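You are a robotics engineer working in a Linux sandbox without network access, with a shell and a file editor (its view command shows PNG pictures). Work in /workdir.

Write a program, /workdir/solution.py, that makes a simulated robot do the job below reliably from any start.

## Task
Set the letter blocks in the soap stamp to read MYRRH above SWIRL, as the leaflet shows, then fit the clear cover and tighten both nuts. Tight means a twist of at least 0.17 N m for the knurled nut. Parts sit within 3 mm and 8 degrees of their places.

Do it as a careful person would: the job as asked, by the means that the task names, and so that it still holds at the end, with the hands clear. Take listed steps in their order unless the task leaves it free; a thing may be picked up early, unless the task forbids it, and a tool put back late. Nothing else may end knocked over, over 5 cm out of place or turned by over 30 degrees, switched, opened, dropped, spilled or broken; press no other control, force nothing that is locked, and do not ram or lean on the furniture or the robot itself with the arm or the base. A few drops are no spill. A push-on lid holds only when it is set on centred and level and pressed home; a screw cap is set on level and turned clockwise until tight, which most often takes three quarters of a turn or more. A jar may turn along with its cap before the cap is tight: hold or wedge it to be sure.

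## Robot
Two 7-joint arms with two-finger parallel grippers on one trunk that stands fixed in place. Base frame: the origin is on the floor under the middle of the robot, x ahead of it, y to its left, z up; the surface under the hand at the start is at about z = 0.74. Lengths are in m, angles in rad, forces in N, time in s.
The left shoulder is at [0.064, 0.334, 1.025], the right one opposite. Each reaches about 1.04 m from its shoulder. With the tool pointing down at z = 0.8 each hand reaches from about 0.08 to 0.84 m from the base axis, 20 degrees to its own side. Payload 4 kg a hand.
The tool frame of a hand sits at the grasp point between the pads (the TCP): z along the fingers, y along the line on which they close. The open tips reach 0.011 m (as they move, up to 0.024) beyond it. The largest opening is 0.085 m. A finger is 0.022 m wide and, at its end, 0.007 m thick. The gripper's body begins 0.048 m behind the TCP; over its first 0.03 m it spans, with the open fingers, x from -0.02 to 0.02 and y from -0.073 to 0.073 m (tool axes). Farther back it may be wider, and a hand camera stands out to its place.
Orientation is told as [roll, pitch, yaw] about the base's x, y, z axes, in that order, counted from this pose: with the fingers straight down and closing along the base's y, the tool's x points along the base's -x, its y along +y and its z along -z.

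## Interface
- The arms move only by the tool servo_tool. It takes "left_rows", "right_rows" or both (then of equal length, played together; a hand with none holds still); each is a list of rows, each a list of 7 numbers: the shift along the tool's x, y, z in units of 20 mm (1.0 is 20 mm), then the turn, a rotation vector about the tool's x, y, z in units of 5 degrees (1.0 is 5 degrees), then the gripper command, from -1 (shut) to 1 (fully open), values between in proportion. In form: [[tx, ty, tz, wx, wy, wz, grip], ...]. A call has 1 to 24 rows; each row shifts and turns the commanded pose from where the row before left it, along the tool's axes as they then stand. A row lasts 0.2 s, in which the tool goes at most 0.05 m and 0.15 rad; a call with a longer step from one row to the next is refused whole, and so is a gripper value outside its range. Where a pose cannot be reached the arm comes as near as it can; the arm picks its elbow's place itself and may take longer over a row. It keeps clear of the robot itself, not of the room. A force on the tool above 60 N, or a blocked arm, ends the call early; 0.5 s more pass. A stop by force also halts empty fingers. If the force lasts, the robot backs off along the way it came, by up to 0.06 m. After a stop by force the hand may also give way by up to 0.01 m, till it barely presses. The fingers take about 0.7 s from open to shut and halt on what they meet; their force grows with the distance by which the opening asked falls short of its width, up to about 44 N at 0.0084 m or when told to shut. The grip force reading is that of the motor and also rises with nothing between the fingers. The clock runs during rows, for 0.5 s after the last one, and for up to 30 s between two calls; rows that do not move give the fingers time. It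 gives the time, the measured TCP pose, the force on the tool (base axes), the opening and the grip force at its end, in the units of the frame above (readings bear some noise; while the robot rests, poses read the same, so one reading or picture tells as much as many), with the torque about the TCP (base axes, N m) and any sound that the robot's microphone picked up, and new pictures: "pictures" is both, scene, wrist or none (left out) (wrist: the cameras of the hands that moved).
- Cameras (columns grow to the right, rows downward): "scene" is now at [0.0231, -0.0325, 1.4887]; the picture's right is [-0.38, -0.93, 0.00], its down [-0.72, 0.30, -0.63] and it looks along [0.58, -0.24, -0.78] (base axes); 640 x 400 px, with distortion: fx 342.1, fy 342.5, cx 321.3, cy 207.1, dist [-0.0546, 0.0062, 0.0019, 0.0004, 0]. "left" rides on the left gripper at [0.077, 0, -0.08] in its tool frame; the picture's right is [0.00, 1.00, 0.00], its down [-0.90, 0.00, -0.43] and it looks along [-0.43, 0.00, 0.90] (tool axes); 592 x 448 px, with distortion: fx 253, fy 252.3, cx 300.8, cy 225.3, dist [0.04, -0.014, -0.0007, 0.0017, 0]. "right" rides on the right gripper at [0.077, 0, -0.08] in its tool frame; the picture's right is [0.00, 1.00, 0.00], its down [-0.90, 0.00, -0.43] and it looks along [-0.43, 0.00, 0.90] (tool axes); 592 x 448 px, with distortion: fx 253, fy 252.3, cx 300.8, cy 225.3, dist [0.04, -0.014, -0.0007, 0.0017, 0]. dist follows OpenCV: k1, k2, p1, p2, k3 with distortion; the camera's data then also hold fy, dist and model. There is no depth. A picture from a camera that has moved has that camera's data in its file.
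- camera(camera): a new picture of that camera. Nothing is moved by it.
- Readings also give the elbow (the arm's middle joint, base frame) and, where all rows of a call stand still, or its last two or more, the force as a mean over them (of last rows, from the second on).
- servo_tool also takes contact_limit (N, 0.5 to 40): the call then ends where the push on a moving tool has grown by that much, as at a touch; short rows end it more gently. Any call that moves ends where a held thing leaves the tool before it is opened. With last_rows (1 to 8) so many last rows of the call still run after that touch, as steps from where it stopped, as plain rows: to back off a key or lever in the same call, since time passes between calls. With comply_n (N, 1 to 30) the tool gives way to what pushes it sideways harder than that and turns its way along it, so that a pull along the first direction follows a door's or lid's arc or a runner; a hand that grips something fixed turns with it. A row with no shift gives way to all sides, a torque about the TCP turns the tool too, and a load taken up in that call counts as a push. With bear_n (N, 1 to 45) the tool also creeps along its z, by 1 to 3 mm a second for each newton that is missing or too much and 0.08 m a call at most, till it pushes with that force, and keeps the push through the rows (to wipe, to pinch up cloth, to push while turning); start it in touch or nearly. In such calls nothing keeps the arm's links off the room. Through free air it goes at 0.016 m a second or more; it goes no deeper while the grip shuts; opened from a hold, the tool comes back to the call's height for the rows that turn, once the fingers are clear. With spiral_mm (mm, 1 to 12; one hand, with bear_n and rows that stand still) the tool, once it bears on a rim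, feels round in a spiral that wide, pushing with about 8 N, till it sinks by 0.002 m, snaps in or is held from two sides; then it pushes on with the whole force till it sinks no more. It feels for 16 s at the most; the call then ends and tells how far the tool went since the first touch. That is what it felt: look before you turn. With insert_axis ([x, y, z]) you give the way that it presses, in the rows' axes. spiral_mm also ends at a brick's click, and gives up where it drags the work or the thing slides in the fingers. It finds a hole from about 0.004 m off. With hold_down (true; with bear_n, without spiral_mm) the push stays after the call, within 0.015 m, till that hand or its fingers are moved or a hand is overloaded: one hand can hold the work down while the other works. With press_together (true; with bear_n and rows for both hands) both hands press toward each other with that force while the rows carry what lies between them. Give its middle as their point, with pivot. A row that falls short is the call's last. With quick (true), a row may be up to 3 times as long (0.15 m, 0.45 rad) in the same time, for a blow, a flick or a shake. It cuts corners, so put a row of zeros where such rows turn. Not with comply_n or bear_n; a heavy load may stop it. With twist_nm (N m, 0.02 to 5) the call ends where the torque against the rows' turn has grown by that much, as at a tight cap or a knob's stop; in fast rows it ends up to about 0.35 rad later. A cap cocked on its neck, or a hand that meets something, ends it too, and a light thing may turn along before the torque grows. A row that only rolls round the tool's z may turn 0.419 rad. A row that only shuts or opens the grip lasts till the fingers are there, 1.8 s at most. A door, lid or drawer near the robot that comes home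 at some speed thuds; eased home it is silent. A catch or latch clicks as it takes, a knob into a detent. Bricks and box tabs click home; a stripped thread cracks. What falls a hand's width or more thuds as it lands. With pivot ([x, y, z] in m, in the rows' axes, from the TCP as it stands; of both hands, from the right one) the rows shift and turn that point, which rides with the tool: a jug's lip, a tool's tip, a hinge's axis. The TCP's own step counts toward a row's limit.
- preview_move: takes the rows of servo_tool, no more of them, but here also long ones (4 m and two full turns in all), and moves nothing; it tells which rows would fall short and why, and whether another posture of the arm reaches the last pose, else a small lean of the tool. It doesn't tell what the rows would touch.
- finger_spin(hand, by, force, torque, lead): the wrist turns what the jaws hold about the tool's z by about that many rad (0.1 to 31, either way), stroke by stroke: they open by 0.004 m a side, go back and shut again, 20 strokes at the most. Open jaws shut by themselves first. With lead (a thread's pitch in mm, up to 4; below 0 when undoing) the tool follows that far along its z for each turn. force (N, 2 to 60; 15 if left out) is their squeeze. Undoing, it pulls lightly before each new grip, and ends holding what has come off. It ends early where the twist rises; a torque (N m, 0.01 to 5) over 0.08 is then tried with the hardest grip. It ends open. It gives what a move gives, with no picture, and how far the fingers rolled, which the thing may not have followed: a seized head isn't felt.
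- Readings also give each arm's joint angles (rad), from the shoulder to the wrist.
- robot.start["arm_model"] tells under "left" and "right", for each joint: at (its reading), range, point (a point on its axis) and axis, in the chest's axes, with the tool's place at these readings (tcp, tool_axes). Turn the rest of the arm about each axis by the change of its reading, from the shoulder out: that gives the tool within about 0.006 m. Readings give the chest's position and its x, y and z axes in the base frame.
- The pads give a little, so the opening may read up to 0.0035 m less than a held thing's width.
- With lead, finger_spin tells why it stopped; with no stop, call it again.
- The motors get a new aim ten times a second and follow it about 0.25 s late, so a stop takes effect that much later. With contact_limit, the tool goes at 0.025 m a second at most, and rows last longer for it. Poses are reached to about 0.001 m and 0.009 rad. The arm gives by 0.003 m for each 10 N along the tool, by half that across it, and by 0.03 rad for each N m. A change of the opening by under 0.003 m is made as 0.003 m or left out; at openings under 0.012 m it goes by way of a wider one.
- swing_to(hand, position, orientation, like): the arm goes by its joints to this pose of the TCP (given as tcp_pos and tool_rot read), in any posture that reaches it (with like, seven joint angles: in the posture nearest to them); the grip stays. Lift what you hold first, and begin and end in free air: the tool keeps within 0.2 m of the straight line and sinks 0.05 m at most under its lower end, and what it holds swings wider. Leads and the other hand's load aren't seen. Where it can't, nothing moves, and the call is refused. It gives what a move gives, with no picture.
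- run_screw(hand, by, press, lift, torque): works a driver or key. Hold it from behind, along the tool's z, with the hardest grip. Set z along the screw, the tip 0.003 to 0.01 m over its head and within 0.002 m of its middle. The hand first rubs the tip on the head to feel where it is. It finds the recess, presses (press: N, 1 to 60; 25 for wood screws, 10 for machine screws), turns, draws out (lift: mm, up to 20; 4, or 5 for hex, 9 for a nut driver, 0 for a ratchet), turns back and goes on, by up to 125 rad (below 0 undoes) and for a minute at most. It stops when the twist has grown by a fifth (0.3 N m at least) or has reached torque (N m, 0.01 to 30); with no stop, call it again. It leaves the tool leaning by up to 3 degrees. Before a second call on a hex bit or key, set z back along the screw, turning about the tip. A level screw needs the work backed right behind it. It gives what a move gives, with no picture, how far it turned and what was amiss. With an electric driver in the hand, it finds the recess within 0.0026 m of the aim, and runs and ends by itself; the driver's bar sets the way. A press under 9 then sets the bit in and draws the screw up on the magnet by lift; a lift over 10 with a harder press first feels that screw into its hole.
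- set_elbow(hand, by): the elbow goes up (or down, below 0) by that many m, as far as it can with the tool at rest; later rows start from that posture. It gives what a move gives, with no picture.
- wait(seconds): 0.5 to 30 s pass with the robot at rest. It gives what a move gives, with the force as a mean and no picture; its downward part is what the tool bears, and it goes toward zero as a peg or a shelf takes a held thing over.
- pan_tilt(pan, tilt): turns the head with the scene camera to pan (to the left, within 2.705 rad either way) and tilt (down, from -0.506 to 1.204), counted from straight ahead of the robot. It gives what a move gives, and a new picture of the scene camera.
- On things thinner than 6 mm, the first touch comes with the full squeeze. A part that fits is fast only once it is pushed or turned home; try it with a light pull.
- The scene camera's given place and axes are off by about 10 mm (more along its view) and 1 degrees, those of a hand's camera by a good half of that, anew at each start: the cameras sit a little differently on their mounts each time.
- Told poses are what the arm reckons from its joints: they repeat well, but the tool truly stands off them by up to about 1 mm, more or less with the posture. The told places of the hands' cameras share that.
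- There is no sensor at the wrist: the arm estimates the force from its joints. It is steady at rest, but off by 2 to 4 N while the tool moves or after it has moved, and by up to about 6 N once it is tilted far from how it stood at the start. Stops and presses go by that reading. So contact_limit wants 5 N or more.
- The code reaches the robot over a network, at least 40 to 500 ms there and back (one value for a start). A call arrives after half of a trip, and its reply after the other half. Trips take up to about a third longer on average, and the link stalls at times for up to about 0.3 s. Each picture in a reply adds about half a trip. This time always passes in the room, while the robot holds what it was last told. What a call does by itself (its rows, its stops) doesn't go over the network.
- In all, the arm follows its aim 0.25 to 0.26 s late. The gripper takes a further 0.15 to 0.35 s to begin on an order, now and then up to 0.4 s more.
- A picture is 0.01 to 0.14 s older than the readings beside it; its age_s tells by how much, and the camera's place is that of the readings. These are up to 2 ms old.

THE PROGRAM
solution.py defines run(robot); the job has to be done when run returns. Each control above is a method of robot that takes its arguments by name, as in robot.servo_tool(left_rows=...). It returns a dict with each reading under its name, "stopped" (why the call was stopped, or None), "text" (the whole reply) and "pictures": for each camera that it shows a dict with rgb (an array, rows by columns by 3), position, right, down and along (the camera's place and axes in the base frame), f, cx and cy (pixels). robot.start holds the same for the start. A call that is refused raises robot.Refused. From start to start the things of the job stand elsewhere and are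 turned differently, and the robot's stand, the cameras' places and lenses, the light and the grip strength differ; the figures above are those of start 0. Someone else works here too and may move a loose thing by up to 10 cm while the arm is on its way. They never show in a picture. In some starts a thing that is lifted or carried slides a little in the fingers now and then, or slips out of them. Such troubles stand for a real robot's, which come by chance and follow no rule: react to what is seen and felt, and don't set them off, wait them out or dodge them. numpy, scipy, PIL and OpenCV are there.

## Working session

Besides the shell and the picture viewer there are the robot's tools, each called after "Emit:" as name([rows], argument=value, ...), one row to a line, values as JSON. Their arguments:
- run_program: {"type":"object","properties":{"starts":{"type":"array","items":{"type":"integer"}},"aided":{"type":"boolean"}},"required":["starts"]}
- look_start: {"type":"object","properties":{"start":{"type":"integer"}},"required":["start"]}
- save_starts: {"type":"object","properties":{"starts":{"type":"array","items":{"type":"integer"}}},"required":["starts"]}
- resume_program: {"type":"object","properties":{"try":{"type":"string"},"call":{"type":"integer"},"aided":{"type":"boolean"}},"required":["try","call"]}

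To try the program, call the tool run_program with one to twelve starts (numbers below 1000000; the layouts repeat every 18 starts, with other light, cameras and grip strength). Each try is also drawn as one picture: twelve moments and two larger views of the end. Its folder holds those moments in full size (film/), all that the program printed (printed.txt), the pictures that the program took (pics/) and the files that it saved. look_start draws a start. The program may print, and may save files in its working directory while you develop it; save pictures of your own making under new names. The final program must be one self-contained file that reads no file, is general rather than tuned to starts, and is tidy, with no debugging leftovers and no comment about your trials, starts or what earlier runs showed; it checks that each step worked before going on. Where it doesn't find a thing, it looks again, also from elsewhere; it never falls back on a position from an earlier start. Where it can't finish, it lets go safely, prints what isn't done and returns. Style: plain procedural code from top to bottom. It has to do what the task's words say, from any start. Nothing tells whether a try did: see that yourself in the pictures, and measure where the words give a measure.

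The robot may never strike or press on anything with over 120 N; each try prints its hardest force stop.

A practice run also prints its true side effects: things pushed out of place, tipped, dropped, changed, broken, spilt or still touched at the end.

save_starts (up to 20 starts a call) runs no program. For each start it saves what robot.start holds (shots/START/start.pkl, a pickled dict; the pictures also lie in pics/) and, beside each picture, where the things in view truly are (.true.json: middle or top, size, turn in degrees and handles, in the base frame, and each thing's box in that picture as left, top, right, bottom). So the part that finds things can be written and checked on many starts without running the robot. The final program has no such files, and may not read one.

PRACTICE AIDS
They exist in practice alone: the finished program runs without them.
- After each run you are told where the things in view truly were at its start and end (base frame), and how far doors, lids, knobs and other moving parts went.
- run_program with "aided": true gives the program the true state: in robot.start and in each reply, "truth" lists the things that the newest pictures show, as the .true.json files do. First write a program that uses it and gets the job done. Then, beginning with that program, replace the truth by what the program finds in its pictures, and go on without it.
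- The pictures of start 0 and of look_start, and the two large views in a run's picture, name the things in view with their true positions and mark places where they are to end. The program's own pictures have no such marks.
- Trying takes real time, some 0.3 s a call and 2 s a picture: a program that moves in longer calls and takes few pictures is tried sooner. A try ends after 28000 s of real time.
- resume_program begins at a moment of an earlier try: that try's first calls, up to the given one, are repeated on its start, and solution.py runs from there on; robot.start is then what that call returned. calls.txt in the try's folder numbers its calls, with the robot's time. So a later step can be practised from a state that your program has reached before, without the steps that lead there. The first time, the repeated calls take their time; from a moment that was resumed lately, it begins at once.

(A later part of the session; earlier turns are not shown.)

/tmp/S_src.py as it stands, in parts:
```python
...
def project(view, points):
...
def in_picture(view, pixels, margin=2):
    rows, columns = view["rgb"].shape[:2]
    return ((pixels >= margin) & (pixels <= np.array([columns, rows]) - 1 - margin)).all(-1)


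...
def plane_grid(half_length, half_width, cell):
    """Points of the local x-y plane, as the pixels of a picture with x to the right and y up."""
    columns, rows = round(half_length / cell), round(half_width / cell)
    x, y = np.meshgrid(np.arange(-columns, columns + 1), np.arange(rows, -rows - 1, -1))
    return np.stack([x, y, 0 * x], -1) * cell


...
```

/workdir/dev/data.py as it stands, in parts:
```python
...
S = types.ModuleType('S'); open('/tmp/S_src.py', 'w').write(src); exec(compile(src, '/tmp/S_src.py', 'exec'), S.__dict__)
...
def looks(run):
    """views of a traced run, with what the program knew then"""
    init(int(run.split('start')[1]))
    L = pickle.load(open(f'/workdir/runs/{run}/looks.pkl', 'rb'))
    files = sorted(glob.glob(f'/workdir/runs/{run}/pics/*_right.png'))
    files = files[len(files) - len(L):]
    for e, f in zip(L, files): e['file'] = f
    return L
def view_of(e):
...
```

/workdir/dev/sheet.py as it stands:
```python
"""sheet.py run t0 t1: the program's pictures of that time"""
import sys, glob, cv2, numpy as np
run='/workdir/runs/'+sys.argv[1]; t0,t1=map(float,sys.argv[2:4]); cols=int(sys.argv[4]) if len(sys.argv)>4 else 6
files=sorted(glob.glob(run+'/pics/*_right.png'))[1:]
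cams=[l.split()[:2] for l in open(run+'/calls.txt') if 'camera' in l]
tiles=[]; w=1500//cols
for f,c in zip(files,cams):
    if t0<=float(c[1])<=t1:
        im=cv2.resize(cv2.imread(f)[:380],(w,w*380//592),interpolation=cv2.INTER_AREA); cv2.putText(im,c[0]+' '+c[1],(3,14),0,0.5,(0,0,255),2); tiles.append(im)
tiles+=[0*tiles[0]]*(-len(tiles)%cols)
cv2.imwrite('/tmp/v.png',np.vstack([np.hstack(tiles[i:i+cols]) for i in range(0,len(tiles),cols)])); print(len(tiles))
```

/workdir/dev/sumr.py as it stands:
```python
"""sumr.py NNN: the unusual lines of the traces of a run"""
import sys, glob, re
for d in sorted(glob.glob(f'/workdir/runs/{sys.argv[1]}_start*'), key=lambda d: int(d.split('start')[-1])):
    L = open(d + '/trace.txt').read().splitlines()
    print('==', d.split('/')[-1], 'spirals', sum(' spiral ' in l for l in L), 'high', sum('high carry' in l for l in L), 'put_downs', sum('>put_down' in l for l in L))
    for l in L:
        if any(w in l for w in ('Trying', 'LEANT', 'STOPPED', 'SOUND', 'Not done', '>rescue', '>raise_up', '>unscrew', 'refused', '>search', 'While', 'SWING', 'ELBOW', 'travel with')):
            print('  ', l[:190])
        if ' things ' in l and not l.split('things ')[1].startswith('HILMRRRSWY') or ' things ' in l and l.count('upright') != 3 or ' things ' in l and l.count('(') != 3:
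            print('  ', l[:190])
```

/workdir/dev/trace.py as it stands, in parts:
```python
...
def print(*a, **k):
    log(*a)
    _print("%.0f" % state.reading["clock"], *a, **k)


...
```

```bash
cd /workdir; python3 dev/sumr.py 061 | head -90; head -50 runs/061_start4018/trace.txt | cut -c1-220; cat src/p4.py
```

```text
== 061_start311 spirals 1 high 0 put_downs 5
     252.5 Trying again to set S in socket 6: the fingers did not close on the part as they should.
     257.1 >search ('find_stamp', array([ 0.617, -0.432,  0.758]))
== 061_start2030 spirals 0 high 0 put_downs 5
     112.3 STOPPED stopped in row 6 (right hand): the held thing left the tool; the commanded pose is now the measured one [0.534, -0.3307, 0.8016]
     114.0 Trying again to set Y in socket 2: the part slipped out of the fingers.
     118.9 >search ('find_stamp', array([ 0.485, -0.232,  0.758]))
     181.1 STOPPED stopped in row 5 (right hand): the held thing left the tool; the commanded pose is now the measured one [0.4794, -0.6421, 0.8012]
     182.4 Trying again to set R in socket 4: the part slipped out of the fingers.
     189.8 >search ('find_stamp', array([ 0.485, -0.231,  0.758]))
== 061_start2047 spirals 2 high 0 put_downs 4
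== 061_start2049 spirals 1 high 0 put_downs 2
     188.6 Trying again to set R in socket 4: the fingers did not close on the part as they should.
     200.8 >search ('find_stamp', array([ 0.542, -0.355,  0.758]))
== 061_start2056 spirals 2 high 0 put_downs 6
      77.5 things HILMRRRWY AENOTU [('nut', 'upright'), ('cover', 'upright'), ('nut', 'upright'), ('block', 'face')]
      77.5 >raise_up block  face [ 0.5268 -0.722   0.749 ] -145 s0.96
     128.6 >raise_up block  face [ 0.406  -0.5208  0.749 ] 89 s0.95
== 061_start4005 spirals 0 high 0 put_downs 5
     232.0 STOPPED stopped in row 10 (right hand): the held thing left the tool; the commanded pose is now the measured one [0.4877, -0.0255, 0.8079]
     234.9 Trying again to set H in socket 5: the part slipped out of the fingers.
     240.5 >search ('find_stamp', array([ 0.368, -0.115,  0.758]))
     251.1 >rescue ('block', array([ 0.488, -0.026,  0.807]))
     260.7 >raise_up block  face [ 0.4295 -0.0353  0.749 ] -128 s0.98
     291.7 >raise_up block  face [ 0.4649 -0.1394  0.749 ] -60 s0.98
     381.6 STOPPED stopped in row 22 (right hand): the held thing left the tool; the commanded pose is now the measured one [0.4862, -0.0364, 0.8051]
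     386.8 Trying again to set S in socket 6: the part slipped out of the fingers.
     397.5 >search ('find_stamp', array([ 0.368, -0.115,  0.758]))
== 061_start4018 spirals 0 high 0 put_downs 0
      78.2 things HIMRW AENOTU [('cover', 'upright'), ('nut', 'upright'), ('nut', 'upright')]
      78.2 >search ('gather', array([ 0.538, -0.408,  0.758]))
     146.7 >raise_up block  face [ 0.5946 -0.4862  0.749 ] -105 s0.85
     160.7 >rescue ('block', array([ 0.538, -0.408,  0.758]))
     182.2 >rescue ('block', array([ 0.583, -0.385,  0.774]))
     188.9 >raise_up block  side [ 0.5867 -0.4893  0.7475] -119 s0.82
     202.5 >rescue ('block', array([ 0.593, -0.404,  0.774]))
     221.5 >rescue ('block', array([ 0.593, -0.39 ,  0.774]))
     242.9 >rescue ('block', array([ 0.593, -0.39 ,  0.774]))
     246.8 >raise_up block  side [ 0.5884 -0.4856  0.7475] -115 s0.82
     261.8 >rescue ('block', array([ 0.593, -0.39 ,  0.774]))
     281.2 >rescue ('block', array([ 0.594, -0.412,  0.774]))
     300.4 >rescue ('block', array([ 0.586, -0.415,  0.774]))
     306.7 >raise_up block  face [ 0.5871 -0.4862  0.749 ] -115 s0.82
     321.6 >rescue ('block', array([ 0.593, -0.411,  0.774]))
     340.9 >rescue ('block', array([ 0.49 , -0.444,  0.774]))
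     366.3 >rescue ('block', array([ 0.486, -0.344,  0.774]))
     379.0 >search ('gather', array([ 0.593, -0.411,  0.774]))
     382.4 >raise_up block  side [ 0.5884 -0.4867  0.7475] -112 s0.85
     395.7 >rescue ('block', array([ 0.593, -0.411,  0.774]))
     399.6 >rescue ('block', array([ 0.593, -0.411,  0.774]))
     402.9 >raise_up block  side [ 0.5873 -0.4883  0.7475] -116 s0.84
     418.0 >rescue ('block', array([ 0.593, -0.411,  0.774]))
     421.7 >raise_up block  side [ 0.5881 -0.487   0.7475] -111 s0.81
     435.6 >rescue ('block', array([ 0.593, -0.411,  0.774]))
     442.9 Not done, as a block was not found. Still to do: set M in socket 1, and the steps after it.
== 061_start4027 spirals 0 high 0 put_downs 4
== 061_start4039 spirals 0 high 0 put_downs 4
== 061_start4041 spirals 1 high 0 put_downs 5
     306.0 Trying again to set W in socket 7: the fingers did not close on the part as they should.
     317.5 >search ('find_stamp', array([ 0.368, -0.116,  0.758]))
     580.6 STOPPED the grip shut on nothing [0.3888, -0.2755, 0.8296]
     600.4 >unscrew 
     600.4 Trying again to tighten nut 1: the nut did not come tight on the cover.
     618.0 >search ('find_stamp', array([ 0.386, -0.22 ,  0.758]))
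     630.3 >rescue ('nut', array([ 0.386, -0.278,  0.817]))
     671.7 >raise_up nut  cone [ 0.3906 -0.3418  0.7527] 96 s1.00
     701.5 >raise_up nut  cone [ 0.4234 -0.36    0.7527] 39 s0.98
== 061_start4055 spirals 0 high 0 put_downs 5
== 061_start4071 spirals 0 high 1 put_downs 4
   78.2 calibrate 8 0.35 [-0.8  0.2  1.1]
   78.2 nut [ 0.6898 -0.7081  0.756 ] upright 0 [1.1, 0.77, 0.7, 0.6]
   78.2 nut [ 0.6343 -0.0536  0.756 ] upright 0 [1.05, 0.73, 0.68, 0.92]
   78.2 nut [ 0.6354 -0.0532  0.756 ] upright 0 [1.09, 0.82, 0.81, 0.62]
   78.2 nut [ 0.8069 -0.3599  0.7523] rim -6 [0.57, 0.71, 0.82, 0.5]
   78.2 nut [ 0.777  -0.3973  0.7523] rim 180 [0.45, 0.53, 0.64, 0.33]
   78.2 nut [ 0.7928 -0.4865  0.7523] rim -141 [0.68, 0.6, 0.72, 0.57]
   78.2 errors [ 3.3 -4.1  3.1 -3.8  9.1  3.2  1.3] body  upright [ 0.5383 -0.4079  0.758 ] -90 s1.00 [(array([0.776, 0.12 , 0.74 ]), np.float64(0.11)), (array([ 0.743, -0.268,  0.74 ]), np.float64(0.06)), (array([ 0.818
   78.2 things HIMRW AENOTU [('cover', 'upright'), ('nut', 'upright'), ('nut', 'upright')]
   78.2 >set_block M
   78.2 >search ('gather', array([ 0.538, -0.408,  0.758]))
  114.6 nut [ 0.6899 -0.708   0.756 ] upright 0 [1.1, 0.77, 0.69, 0.59]
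  134.2 nut [ 0.6346 -0.0535  0.756 ] upright 0 [1.03, 0.74, 0.65, 0.92]
  138.3 nut [0.6584 0.0692 0.7527] cone -147 [0.4, 0.66, 0.64, 0.27]
  138.3 nut [ 0.6355 -0.0532  0.756 ] upright 0 [1.1, 0.81, 0.81, 0.62]
  146.7 >raise_up block  face [ 0.5946 -0.4862  0.749 ] -105 s0.85
  160.7 nut [ 0.69   -0.7073  0.756 ] upright 0 [0.97, 0.63, 0.68, 0.57]
  160.7 >rescue ('block', array([ 0.538, -0.408,  0.758]))
  164.9 stray [ 0.493 -0.475  0.774] 0.67
  168.8 stray [ 0.583 -0.385  0.774] 0.91
  174.8 pinch [ 0.5923 -0.3849  0.7666] -180.0 0.04
  180.6 pinched [ 0.5921 -0.3851  0.7667] 0.0
  182.2 >rescue ('block', array([ 0.583, -0.385,  0.774]))
  186.2 stray [ 0.593 -0.404  0.774] 0.93
  188.9 >raise_up block  side [ 0.5867 -0.4893  0.7475] -119 s0.82
  202.5 nut [ 0.6898 -0.7073  0.756 ] upright 0 [0.96, 0.67, 0.66, 0.6]
  202.5 >rescue ('block', array([ 0.593, -0.404,  0.774]))
  206.2 stray [ 0.591 -0.416  0.774] 0.91
  209.1 stray [ 0.593 -0.39   0.774] 0.92
  214.3 pinch [ 0.5933 -0.3899  0.7666] -180.0 0.04
  219.9 pinched [ 0.5939 -0.3896  0.767 ] 0.0
  221.5 >rescue ('block', array([ 0.593, -0.39 ,  0.774]))
  225.4 stray [ 0.589 -0.48   0.774] 0.89
  229.7 stray [ 0.593 -0.39   0.774] 0.96
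  235.7 pinch [ 0.5933 -0.3899  0.7666] -180.0 0.04
  241.3 pinched [ 0.5931 -0.3902  0.7662] 0.0
  242.9 >rescue ('block', array([ 0.593, -0.39 ,  0.774]))
  246.8 >raise_up block  side [ 0.5884 -0.4856  0.7475] -115 s0.82
  261.8 nut [ 0.69   -0.7073  0.756 ] upright 0 [0.94, 0.64, 0.65, 0.63]
  261.8 >rescue ('block', array([ 0.593, -0.39 ,  0.774]))
  265.4 stray [ 0.588 -0.48   0.774] 0.89
  268.9 stray [ 0.594 -0.412  0.774] 0.94
  273.9 pinch [ 0.5943 -0.4119  0.7666] -180.0 0.04
  279.6 pinched [ 0.5944 -0.4121  0.7662] 0.0
  281.2 >rescue ('block', array([ 0.594, -0.412,  0.774]))
  285.1 stray [ 0.504 -0.489  0.774] 0.45
  288.1 stray [ 0.586 -0.415  0.774] 0.95
  293.2 pinch [ 0.5923 -0.4149  0.7666] -180.0 0.04
  298.8 pinched [ 0.5923 -0.4152  0.7659] 0.0
  300.4 >rescue ('block', array([ 0.586, -0.415,  0.774]))
# ---------------------------------------------------------------- finding blocks, nuts and the cover

def make_thing(kind, place, score=1.0, letter="", rest="upright"):
    return SimpleNamespace(kind=kind, place=place, score=score, letter=letter, rest=rest)


def moved(thing, place):
    return SimpleNamespace(**{**vars(thing), "place": place})


@functools.lru_cache(maxsize=None)
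def face_drawing(letters, blur):
    """A block's top with the mean of these letters over the red bar, blurred by tenths of a millimetre."""
    face = np.ones((161, 131, 3), np.float32)
    for letter in letters:
        ink = np.zeros(face.shape[:2], np.uint8)
        stroke = np.array(STROKES[letter]) * [10, -10] + [65, 80]
        cv2.polylines(ink, [np.round(stroke).astype(np.int32)], False, 1, 15)
        face -= 0.72 * ink[..., None] / len(letters)
    face[139:156, 13:118] = [0.67, 0.25, 0.23]
    return cv2.GaussianBlur(face, (0, 0), blur, borderType=cv2.BORDER_REPLICATE)[::5, ::5].copy()


def match_face(view, guess, letters, reach, turns):
    blur = round(0.9 * np.linalg.norm(guess[0] - view["position"]) / view["focal"][0] / (0.1 * MM))
    return best_match(view, view["rgb"], lambda _: face_drawing(letters, blur), guess, reach,
                      np.radians(turns), 0.5 * MM)


def read_block(view, guess):
    """The upright block near this place, or None."""
    score, place = match_face(view, guess, "".join(STROKES), 2.5 * MM, range(-12, 13, 6))
    if score < 0.45:
        return None
    letter = max(STROKES, key=lambda letter: match_face(view, place, letter, 1.5 * MM, (-4, 0, 4))[0])
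    score, place = match_face(view, place, letter, 1.5 * MM, range(-8, 9, 2))
    return make_thing("block", place, score, letter) if score > 0.82 else None


def small_spots(view, image, level, least, most_area):
    """The small spots where the image stands out by more than least: middle and heading of each."""
    image = cv2.morphologyEx(smooth(image, 0.8), cv2.MORPH_TOPHAT, np.ones((17, 17), np.uint8))
    mask = image > np.maximum(least, 0.55 * cv2.dilate(image, np.ones((5, 5), np.uint8)))
    _, labels, stats, middles = cv2.connectedComponentsWithStats((mask & (hidden_mask(view) == 0)).astype(np.uint8))
    spots = []
    for label in range(1, len(stats)):
        point = on_level(view, middles[label], level)
        pixel_size = (point - view["position"]) @ view["axes"][:, 2] / view["focal"][0]
        if stats[label, 4] >= 5 and stats[label, 4] * pixel_size ** 2 < most_area and in_range(view, point):
            along = np.linalg.eigh(np.cov(np.nonzero(labels == label)[::-1]))[1][:, 1]
            spots.append((point, heading(on_level(view, middles[label] + along, level) - point)))
    return spots


def in_range(view, point):
    """Whether the camera is near enough and steep enough over this point to tell what stands there."""
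    height = view["position"][2] - point[2]
    return flat_distance(point, view["position"]) < min(1.15 * height, 0.22) and not behind_leaflet(view, point)


def find_upright_blocks(view):
    red, green, _ = cv2.split(view["rgb"])
    redness = (red - green).clip(0) / cv2.dilate(smooth(green, 1), np.ones((7, 7), np.uint8)).clip(0.5)
    blocks = []
    for bar, yaw in small_spots(view, redness, TABLE + BLOCK_HEIGHT, 0.09, 70 * MM ** 2):
        for axes in (about_z(yaw), about_z(yaw + math.pi)):
            blocks.append(read_block(view, (bar + BAR_OFFSET * axes[:, 1], axes)))
    return strongest([block for block in blocks if block])


def best_of(things):
    return max(things, key=lambda thing: thing.score)


def strongest(things):
    """Of things that claim the same spot, only the one that matches best."""
    kept = []
    for thing in sorted(things, key=lambda thing: -thing.score):
        if all(flat_distance(thing.place[0], other.place[0]) > 12 * MM for other in kept):
            kept.append(thing)
    return kept


def nut_solids(place):
    return [to_base(place, drum(NUT_RADIUS, (0, -KNURL_HEIGHT))),
            to_base(place, drum(BOSS_RADIUS, (-KNURL_HEIGHT, -NUT_HEIGHT)))]


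def hull_marks(view, solid):
    """Pixels along the outline of a convex solid, and the outward normal at each."""
    hull = cv2.convexHull(project(view, solid).astype(np.float32))[:, 0]
    pixels, directions = polygon_marks(cv2.approxPolyDP(hull, 0.3, True)[:, 0], 1.5)
    return pixels, directions[:, ::-1] * [1, -1]


def nut_marks(view, nut):
    """The marks along a nut's outline and, counting double, round its bore if that faces the camera."""
    solids, top = solids_of(nut), own_place(nut)
    pixels, normals = join_marks([hull_marks(view, solid) for solid in solids])
    outer = sample(solids_mask(view, solids), pixels + 2 * normals) == 0
    eye = to_local(top, view["position"]) + NUT_HEIGHT / 2 * UP
    bore = hull_marks(view, to_base(top, drum(BORE_RADIUS, (0 if eye[2] > 0 else -NUT_HEIGHT,))))
    return join_marks([(pixels[outer], normals[outer])] + [bore] * 2 * int(abs(eye[2]) > 0.25 * np.linalg.norm(eye)))


def match_nut(view, hidden, nut, turn, reach):
    """The nut, turned so and shifted within reach to where most of its marks show as the edges of something dark."""
    nut = moved(nut, (nut.place[0], about_z(turn) @ nut.place[1]))
    pixels, normals = nut_marks(view, nut)
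    visible = in_picture(view, pixels) & (sample(hidden, pixels) == 0)
    origins = (nut.place[0] + reach * plane_grid(1, 1, 1 / 12)).reshape(-1, 3)
    pixels = pixels + (project(view, origins) - project(view, nut.place[0]))[:, None]
    inner, outer = (remap(materials(view)["darkness"], pixels + side * normals) for side in (-1.2, 1.2))
    shares = ramp(inner - outer, 0.03, 0.3) @ visible / max(visible.sum(), 0.75 * len(visible))
    return make_thing("nut", (origins[shares.argmax()], nut.place[1]), shares.max(), rest=nut.rest)


def read_nut(view, hidden, point, is_bore):
    """The nut near this point, or None. Where the picture leaves it open how it rests, it counts as upright."""
    nuts = []
    for rest in ("upright", *RESTS["nut"]):
        nut = on_the_table(make_thing("nut", (point, np.eye(3)), rest=rest))
        if rest in ("cone", "rim"):
            nut = best_of(match_nut(view, hidden, nut, turn, 12 * MM) for turn in turns_round(24))
            nuts.append(best_of(match_nut(view, hidden, nut, turn, 2 * MM) for turn in np.radians(range(-9, 10, 3))))
        else:
            nuts.append(match_nut(view, hidden, nut, 0.0, 0.0 if is_bore else 9 * MM))
    nuts[0].score += 0.1
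    best = best_of(nuts)
    best.score > 0.62 and log("nut", best.place[0].round(4), best.rest, round(np.degrees(heading(best.place[1][:, 0]))), [round(float(n.score), 2) for n in nuts])
    least = 0.83 if not is_bore else 0.65 if best.rest == "upright" else 0.77
    return best if best.score > least else None


def find_bores(view):
    """The middles of the round holes in grey things that are as high as a nut."""
    darkness, bores = materials(view)["darkness"], []
    round_hole = smooth(np.linalg.norm(plane_grid(5.5 * MM, 5.5 * MM, 0.25 * MM), axis=2) > BORE_RADIUS, 3)
    for spot, _ in small_spots(view, darkness, TABLE + NUT_HEIGHT, 0.25, 80 * MM ** 2):
        score, (bore, _) = best_match(view, -darkness, lambda _: round_hole, (spot, np.eye(3)), 2 * MM, [0], 0.25 * MM)
        ring, middle = (rectify(view, view["rgb"], bore + drum(radius, (0,))[None])[0] for radius in (6 * MM, MM))
        if score > 0.6 and middle.mean() / 0.65 < np.median(ring) < 0.9 and np.ptp(ring.mean(0)) < 0.25 * ring.mean():
            bores.append(bore)
    return bores


def find_nuts(view, known):
    """The nuts in sight, apart from the known solids: those whose bores show, then other dark patches."""
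    hidden = hidden_mask(view, known)
    nuts = list(filter(None, (read_nut(view, hidden, bore, True) for bore in find_bores(view))))
    known = known + [solid for nut in nuts for solid in solids_of(nut)]
    for point, _ in patches(view, "dark", TABLE + 10 * MM, 1.5e-4, 1.5e-3, known):
        nuts.append(read_nut(view, hidden, point, False) if in_sight(view, point) else None)
    return strongest([nut for nut in nuts if nut])


def cover_solids(place):
    """The handle with its rounded edges, and the plate."""
    half, round_off = np.array([HANDLE_LENGTH, HANDLE_WIDTH, HANDLE_HEIGHT]) / 2, 2 * MM
    handle = np.vstack([box(*np.outer(half - round_off * (1 - axis), [-1, 1])) for axis in np.eye(3)])
    plate = box((-COVER_LENGTH / 2, COVER_LENGTH / 2), (-COVER_WIDTH / 2, COVER_WIDTH / 2), (0, -COVER_THICKNESS))
    return [to_base(place, handle + half * UP), to_base(place, plate)]


def fit_plate(view, guess):
    """Refines the cover's place on the faint outline of its plate; None if that does not show."""
    tint, hidden = smooth(tealness(view), 0.8), hidden_mask(view, cover_solids(guess)[:1])
    points, directions = polygon_marks(rectangle(COVER_LENGTH, COVER_WIDTH), 3 * MM, 3 * MM)
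    facing = ((to_local(guess, view["position"]) - points) * np.cross(directions, UP)).sum(1) > 0
    marks = points - COVER_THICKNESS * facing[:, None] * UP, directions
    cover = guess
    for reach in (10, 6, 3, 2):
        edges, visible = find_edges(view, tint, cover, marks, reach, hidden, 0.008)
        if len(edges[0]) < 30:
            return None
        x, y, yaw = solve(lambda v: np.r_[edge_errors(view, level_place(v[0], v[1], guess[0][2], v[2]), edges),
                                          (v[:2] - guess[0][:2]) / MM],
                          np.r_[cover[0][:2], heading(cover[1][:, 0])])
        cover = level_place(x, y, guess[0][2], yaw)
    return cover if (np.abs(edge_errors(view, cover, edges)) < 1).sum() > 0.4 * visible else None


def match_handle(view, guess, reach, turns):
    """How well the cover's wooden handle shows near this place of the cover, and where."""
    for cell, reach, turns in ((1.5 * MM, reach, turns), (0.5 * MM, 3 * MM, range(-9, 10, 3))):
        score, guess = best_match(view, materials(view)["wood"], lambda place: silhouette(
            view, place, [(cover_solids(place)[0], 1)], 0.045, 0.036, cell), guess, reach, np.radians(turns), cell)
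    return score, guess


def find_covers(view):
    covers = []
    for patch in patches(view, "wood", TABLE + COVER_THICKNESS + HANDLE_HEIGHT / 2, 3e-4, 2e-3):
        if in_range(view, patch[0]):
            score, place = match_handle(view, raised(patch, -HANDLE_HEIGHT / 2), 6 * MM, range(0, 180, 10))
            covers.append(make_thing("cover", score > 0.8 and fit_plate(view, place), score))
    return [cover for cover in covers if cover.place]


def own_place(thing):
    """The place of a thing's top. The place that is kept of a fallen part is level, amid its head or knurl."""
    if thing.rest == "upright":
        return thing.place
    lean, turn = np.radians(RESTS[thing.kind][thing.rest])
    axes = thing.place[1] @ about_y(lean) @ about_z(turn)
    return thing.place[0] + (HEAD_HEIGHT if thing.kind == "block" else KNURL_HEIGHT) / 2 * axes[:, 2], axes


def solids_of(thing):
    """Convex pieces that make up a thing."""
    if thing.kind == "body":
        return ([body_slab(thing.place, BODY_HEIGHT)] + body_solids(thing.place)
                + (cover_solids(cover_place(thing.place))[1:] if state.covered else []))
    return {"nut": nut_solids, "cover": cover_solids}.get(thing.kind, block_solids)(own_place(thing))


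def on_the_table(thing):
    return moved(thing, raised(thing.place, TABLE - np.vstack(solids_of(thing))[:, 2].min()))


def corners_of(thing, tipping=np.eye(3)):
    """The corners of a thing in the axes of its own place, tipped so."""
    return np.vstack(solids_of(moved(thing, (np.zeros(3), tipping))))


def match_outline(view, block, reach, turns):
    """The block where, near its place, its outline best fits what looks like its material."""
    place = block.place
    for cell, reach, turns in ((1.5 * MM, reach, turns), (0.5 * MM, 2 * MM, range(-12, 13, 3))):
        score, place = best_match(view, materials(view)["cream"], lambda place: silhouette(
            view, place, [(solid, 1) for solid in solids_of(moved(block, place))], 0.03, 0.024, cell),
            place, reach, np.radians(turns), cell)
    return make_thing("block", place, score, rest=block.rest)


def find_fallen_blocks(view, known):
    """The blocks in sight that have fallen over on the table, apart from the known solids."""
    blocks = []
    for place in patches(view, "cream", TABLE + 10 * MM, 1.5e-4, 1.3e-3, known):
        if in_sight(view, place[0]):
            guesses = [on_the_table(make_thing("block", place, rest=rest)) for rest in RESTS["block"]]
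            blocks.append(best_of(match_outline(view, guess, 9 * MM, range(0, 360, 15)) for guess in guesses))
    return [block for block in blocks if block.score > (0.88 if block.rest == "top" else 0.81)]


def in_sight(view, point):
    """Whether a block or nut at this point of the table would show in this view."""
    foot = np.r_[point[:2], TABLE]
    return (in_range(view, foot + 1.3 * BLOCK_HEIGHT * UP) and flat_distance(foot, view["position"]) < 0.19
            and fully_seen(view, [foot + drum(17 * MM, (0, BLOCK_HEIGHT), 8)]))
```

```bash
cd /workdir; python3 dev/sheet.py 061_start4018 10 40 3; cat dev/t79.py; cat dev/t81.py
```

```text
9
from data import *
import cv2
L=looks('053_start82')
tiles=[]
for t in (180.1,187.2,189.1,191.0,192.9):
    e=min(L,key=lambda e:abs(e['clock']-t)); v=view_of(e); print(e['clock'],e['who'],e['file'])
    if t in (180.1,189.1,191.0):
        img=cv2.imread(e['file']); m=S.materials(v)['cream']
        tiles.append(np.hstack([img,cv2.cvtColor((m*255).astype(np.uint8),cv2.COLOR_GRAY2BGR)]))
cv2.imwrite('/tmp/v.png',np.vstack(tiles))
from data import *
import cv2, sys
cv2.setNumThreads(1)
part=int(sys.argv[1])
src=open('/tmp/S_src.py').read()
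a=src.index('def materials(view):'); b=src.index('def ramp(')
fn={}
for name,(lo,hi,w0,w1) in dict(old=(1.12,1.28,-0.16,-0.11),mid=(1.1,1.22,-0.18,-0.13),low=(1.09,1.18,-0.18,-0.13)).items():
    d=dict(S.__dict__); exec(src[a:b].replace('ramp(relative, 1.12, 1.28) * ramp(warm, -0.16, -0.11)',f'ramp(relative, {lo}, {hi}) * ramp(warm, {w0}, {w1})'),d); fn[name]=d['materials']
runs=sorted(os.path.basename(os.path.dirname(f)) for f in glob.glob('/workdir/runs/0[45]*/looks.pkl'))[part::2]
out=[]
for run in runs:
    L=looks(run)
    for i,e in enumerate(L[:-1]):
        if e['load'] or not e['things'] or len(e['filled'])==10: continue
        v=view_of(e); S.state.things=[t for t in L[i+1]['things'] if t.rest=='upright']+[t for t in e['things'] if t.rest=='upright' and t.kind!='block']
        missing=S.parts_missing('block')
        if not missing and i%3: continue
        r={}
        for name,f in fn.items():
            v.pop('materials',None); f(v)
            F=list(filter(S.on_table,S.find_fallen_blocks(v,S.known_solids())))
            r[name]=[(t.rest,round(t.score,2),t.place[0][:2].round(3).tolist()) for t in F]
        out.append((run,e['clock'],e['who'],missing,e['file'],r))
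pickle.dump(out,open(f'/tmp/t81_{part}.pkl','wb'))
```

View /tmp/v.png

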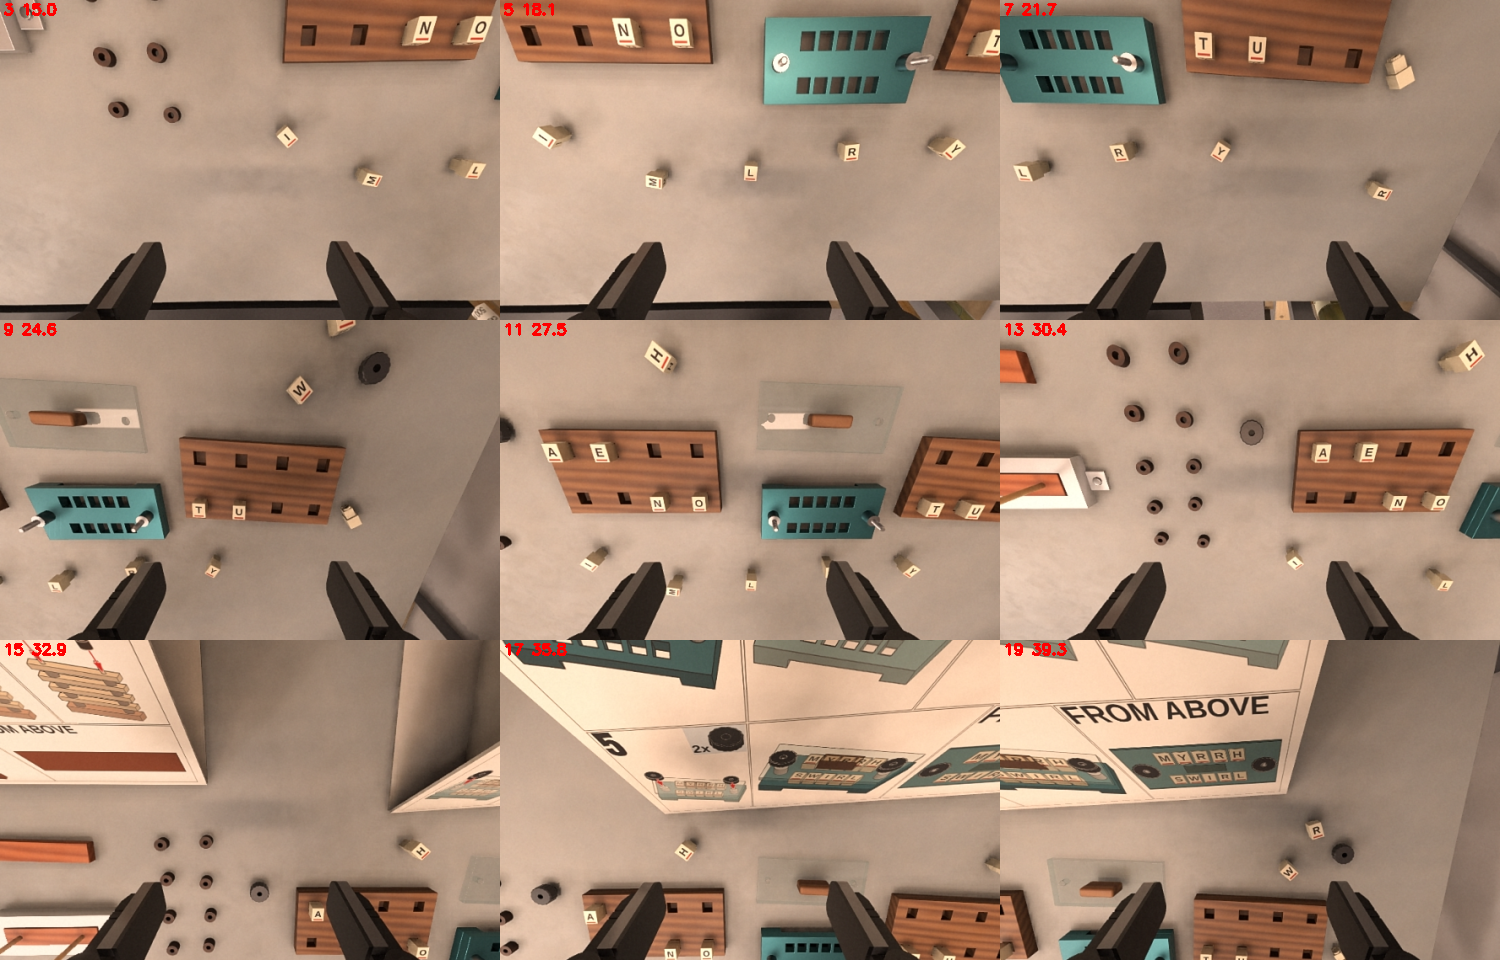

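```bash
cd /workdir/dev; cat > t94.py <<'E'
from data import *
np.set_printoptions(linewidth=200, suppress=True, precision=2)
for run in sys.argv[1:]:
    L = looks(run); print(run)
    for e in L[:14] + L[20:60:4]:
        v = view_of(e); raw = pic(e['file'])['rgb'].astype(float)
        px = S.project(v, S.plane_grid(0.24, 0.42, 0.004) + [0.55, -0.3, S.TABLE]).reshape(-1, 2); px = px[S.in_picture(v, px)].astype(int)
        c = raw[px[:, 1], px[:, 0]]; l = c.mean(1)
        print(e['who'][:14].ljust(14), 'median chroma', np.median(c / l[:, None].clip(1), 0), 'grey share %.2f' % (np.ptp(c, axis=1) < 0.25 * l).mean(), 'divisor', (raw / v['rgb'].clip(1e-6))[200, 300], 'table ->', np.median(v['rgb'][px[:, 1], px[:, 0]], 0))
E
python3 t94.py 061_start4018 061_start4071
```

```text
061_start4018
get_to_know_th median chroma [1.16 0.99 0.85] grey share 0.00 divisor [223.5 203.  174. ] table -> [0.82 0.76 0.78]
get_to_know_th median chroma [1.16 0.99 0.86] grey share 0.02 divisor [255. 246. 206.] table -> [0.74 0.65 0.68]
get_to_know_th median chroma [1.16 0.99 0.86] grey share 0.02 divisor [104.5 121.5 110. ] table -> [1.58 1.17 1.13]
get_to_know_th median chroma [1.16 0.99 0.85] grey share 0.02 divisor [157. 150. 135.] table -> [1.01 0.91 0.87]
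get_to_know_th median chroma [1.16 0.99 0.85] grey share 0.02 divisor [255.  237.  199.5] table -> [0.71 0.65 0.66]
get_to_know_th median chroma [1.16 0.99 0.85] grey share 0.01 divisor [210.  185.5 167. ] table -> [0.9  0.86 0.83]
get_to_know_th median chroma [1.16 0.99 0.85] grey share 0.01 divisor [202.5 177.  159. ] table -> [0.83 0.81 0.78]
get_to_know_th median chroma [1.16 0.99 0.85] grey share 0.03 divisor [153.5 143.5 123.5] table -> [1.13 1.01 1.01]
get_to_know_th median chroma [1.17 0.99 0.85] grey share 0.04 divisor [149.5 155.  138. ] table -> [1.02 0.82 0.78]
views_of_body< median chroma [1.16 0.99 0.85] grey share 0.01 divisor [198. 175. 158.] table -> [0.92 0.88 0.84]
views_of_body< median chroma [1.16 0.99 0.85] grey share 0.02 divisor [188. 173. 157.] table -> [0.89 0.83 0.79]
views_of_body< median chroma [1.17 0.99 0.85] grey share 0.01 divisor [128.5 139.  126. ] table -> [1.2  0.94 0.9 ]
views_of_body< median chroma [1.17 0.99 0.85] grey share 0.01 divisor [158.  142.5 126. ] table -> [1.   0.93 0.9 ]
views_of_body< median chroma [1.16 0.99 0.85] grey share 0.01 divisor [147.5 163.  147.5] table -> [1.05 0.82 0.78]
search<inner   median chroma [1.17 0.99 0.85] grey share 0.03 divisor [123. 134. 123.] table -> [1.22 0.92 0.85]
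search<inner   median chroma [1.16 0.99 0.86] grey share 0.02 divisor [141.  166.  153.5] table -> [1.17 0.86 0.81]
look_over<look median chroma [1.16 0.99 0.85] grey share 0.02 divisor [155. 153. 137.] table -> [1.06 0.92 0.9 ]
look_over<resc median chroma [1.17 0.99 0.85] grey share 0.01 divisor [205.  181.  164.5] table -> [0.84 0.81 0.76]
look_over<look median chroma [1.16 0.99 0.85] grey share 0.02 divisor [156. 144. 129.] table -> [1.03 0.95 0.92]
look_over<resc median chroma [1.17 0.99 0.85] grey share 0.02 divisor [179.5 162.  147. ] table -> [0.92 0.86 0.82]
look_over<look median chroma [1.16 0.99 0.85] grey share 0.01 divisor [188.5 172.5 155.5] table -> [0.86 0.82 0.79]
look_over<resc median chroma [1.17 0.99 0.85] grey share 0.01 divisor [178. 159. 143.] table -> [0.9  0.86 0.83]
look_over<resc median chroma [1.17 0.99 0.85] grey share 0.01 divisor [169. 155. 139.] table -> [0.95 0.88 0.84]
look_over<look median chroma [1.17 0.99 0.84] grey share 0.02 divisor [159.5 148.  134. ] table -> [0.9  0.81 0.76]
061_start4071
get_to_know_th median chroma [0.96 1.   1.03] grey share 0.91 divisor [148. 155. 161.] table -> [0.99 0.99 0.99]
get_to_know_th median chroma [0.96 1.   1.04] grey share 0.89 divisor [159. 166. 171.] table -> [0.97 0.98 0.98]
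get_to_know_th median chroma [0.96 1.   1.04] grey share 0.88 divisor [133. 139. 143.] table -> [0.97 0.97 0.98]
get_to_know_th median chroma [0.96 1.   1.04] grey share 0.83 divisor [130. 136. 141.] table -> [0.96 0.96 0.96]
get_to_know_th median chroma [0.96 1.   1.03] grey share 0.83 divisor [148. 155. 159.] table -> [0.97 0.96 0.97]
get_to_know_th median chroma [0.96 1.   1.03] grey share 0.86 divisor [148. 155. 159.] table -> [0.97 0.97 0.97]
get_to_know_th median chroma [0.96 1.   1.03] grey share 0.93 divisor [158. 165. 170.] table -> [0.94 0.94 0.94]
get_to_know_th median chroma [0.97 1.   1.03] grey share 0.84 divisor [146. 152. 156.] table -> [0.87 0.84 0.85]
get_to_know_th median chroma [0.96 1.   1.03] grey share 0.86 divisor [135. 141. 145.] table -> [0.93 0.91 0.91]
views_of_body< median chroma [0.96 1.   1.03] grey share 0.84 divisor [154. 160. 165.] table -> [0.95 0.94 0.93]
views_of_body< median chroma [0.96 1.   1.04] grey share 0.86 divisor [137. 144. 148.] table -> [0.96 0.97 0.97]
views_of_body< median chroma [0.96 1.   1.03] grey share 0.79 divisor [155. 162. 167.] table -> [0.97 0.97 0.96]
views_of_body< median chroma [0.96 1.   1.03] grey share 0.85 divisor [174. 181. 186.] table -> [0.91 0.91 0.91]
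views_of_body< median chroma [0.96 1.   1.03] grey share 0.88 divisor [161. 168. 172.] table -> [0.91 0.93 0.93]
take<inner     median chroma [0.96 1.   1.04] grey share 0.95 divisor [143. 149. 154.] table -> [0.99 1.   0.99]
bring_over<set median chroma [0.96 1.   1.04] grey share 0.93 divisor [165. 173. 178.] table -> [0.75 0.77 0.78]
set_block<inne median chroma [0.96 1.   1.04] grey share 0.92 divisor [149. 156. 160.] table -> [0.91 0.92 0.92]
bring_over<set median chroma [0.96 1.   1.04] grey share 0.92 divisor [144. 151. 155.] table -> [0.85 0.87 0.86]
set_block<inne median chroma [0.96 1.   1.04] grey share 0.93 divisor [145. 151. 155.] table -> [0.83 0.87 0.87]
take<inner     median chroma [0.96 1.   1.03] grey share 0.85 divisor [133. 138. 143.] table -> [0.91 0.89 0.9 ]
bring_over<set median chroma [0.96 1.   1.04] grey share 0.90 divisor [140. 145. 149.] table -> [0.89 0.91 0.91]
bring_over<fit median chroma [0.96 1.   1.04] grey share 0.94 divisor [156. 163. 168.] table -> [0.79 0.82 0.83]
take<inner     median chroma [0.96 1.   1.03] grey share 0.94 divisor [161. 168. 173.] table -> [0.96 0.96 0.97]
look_over<look median chroma [0.96 1.   1.03] grey share 0.92 divisor [171. 177. 182.] table -> [0.99 1.   1.  ]
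```

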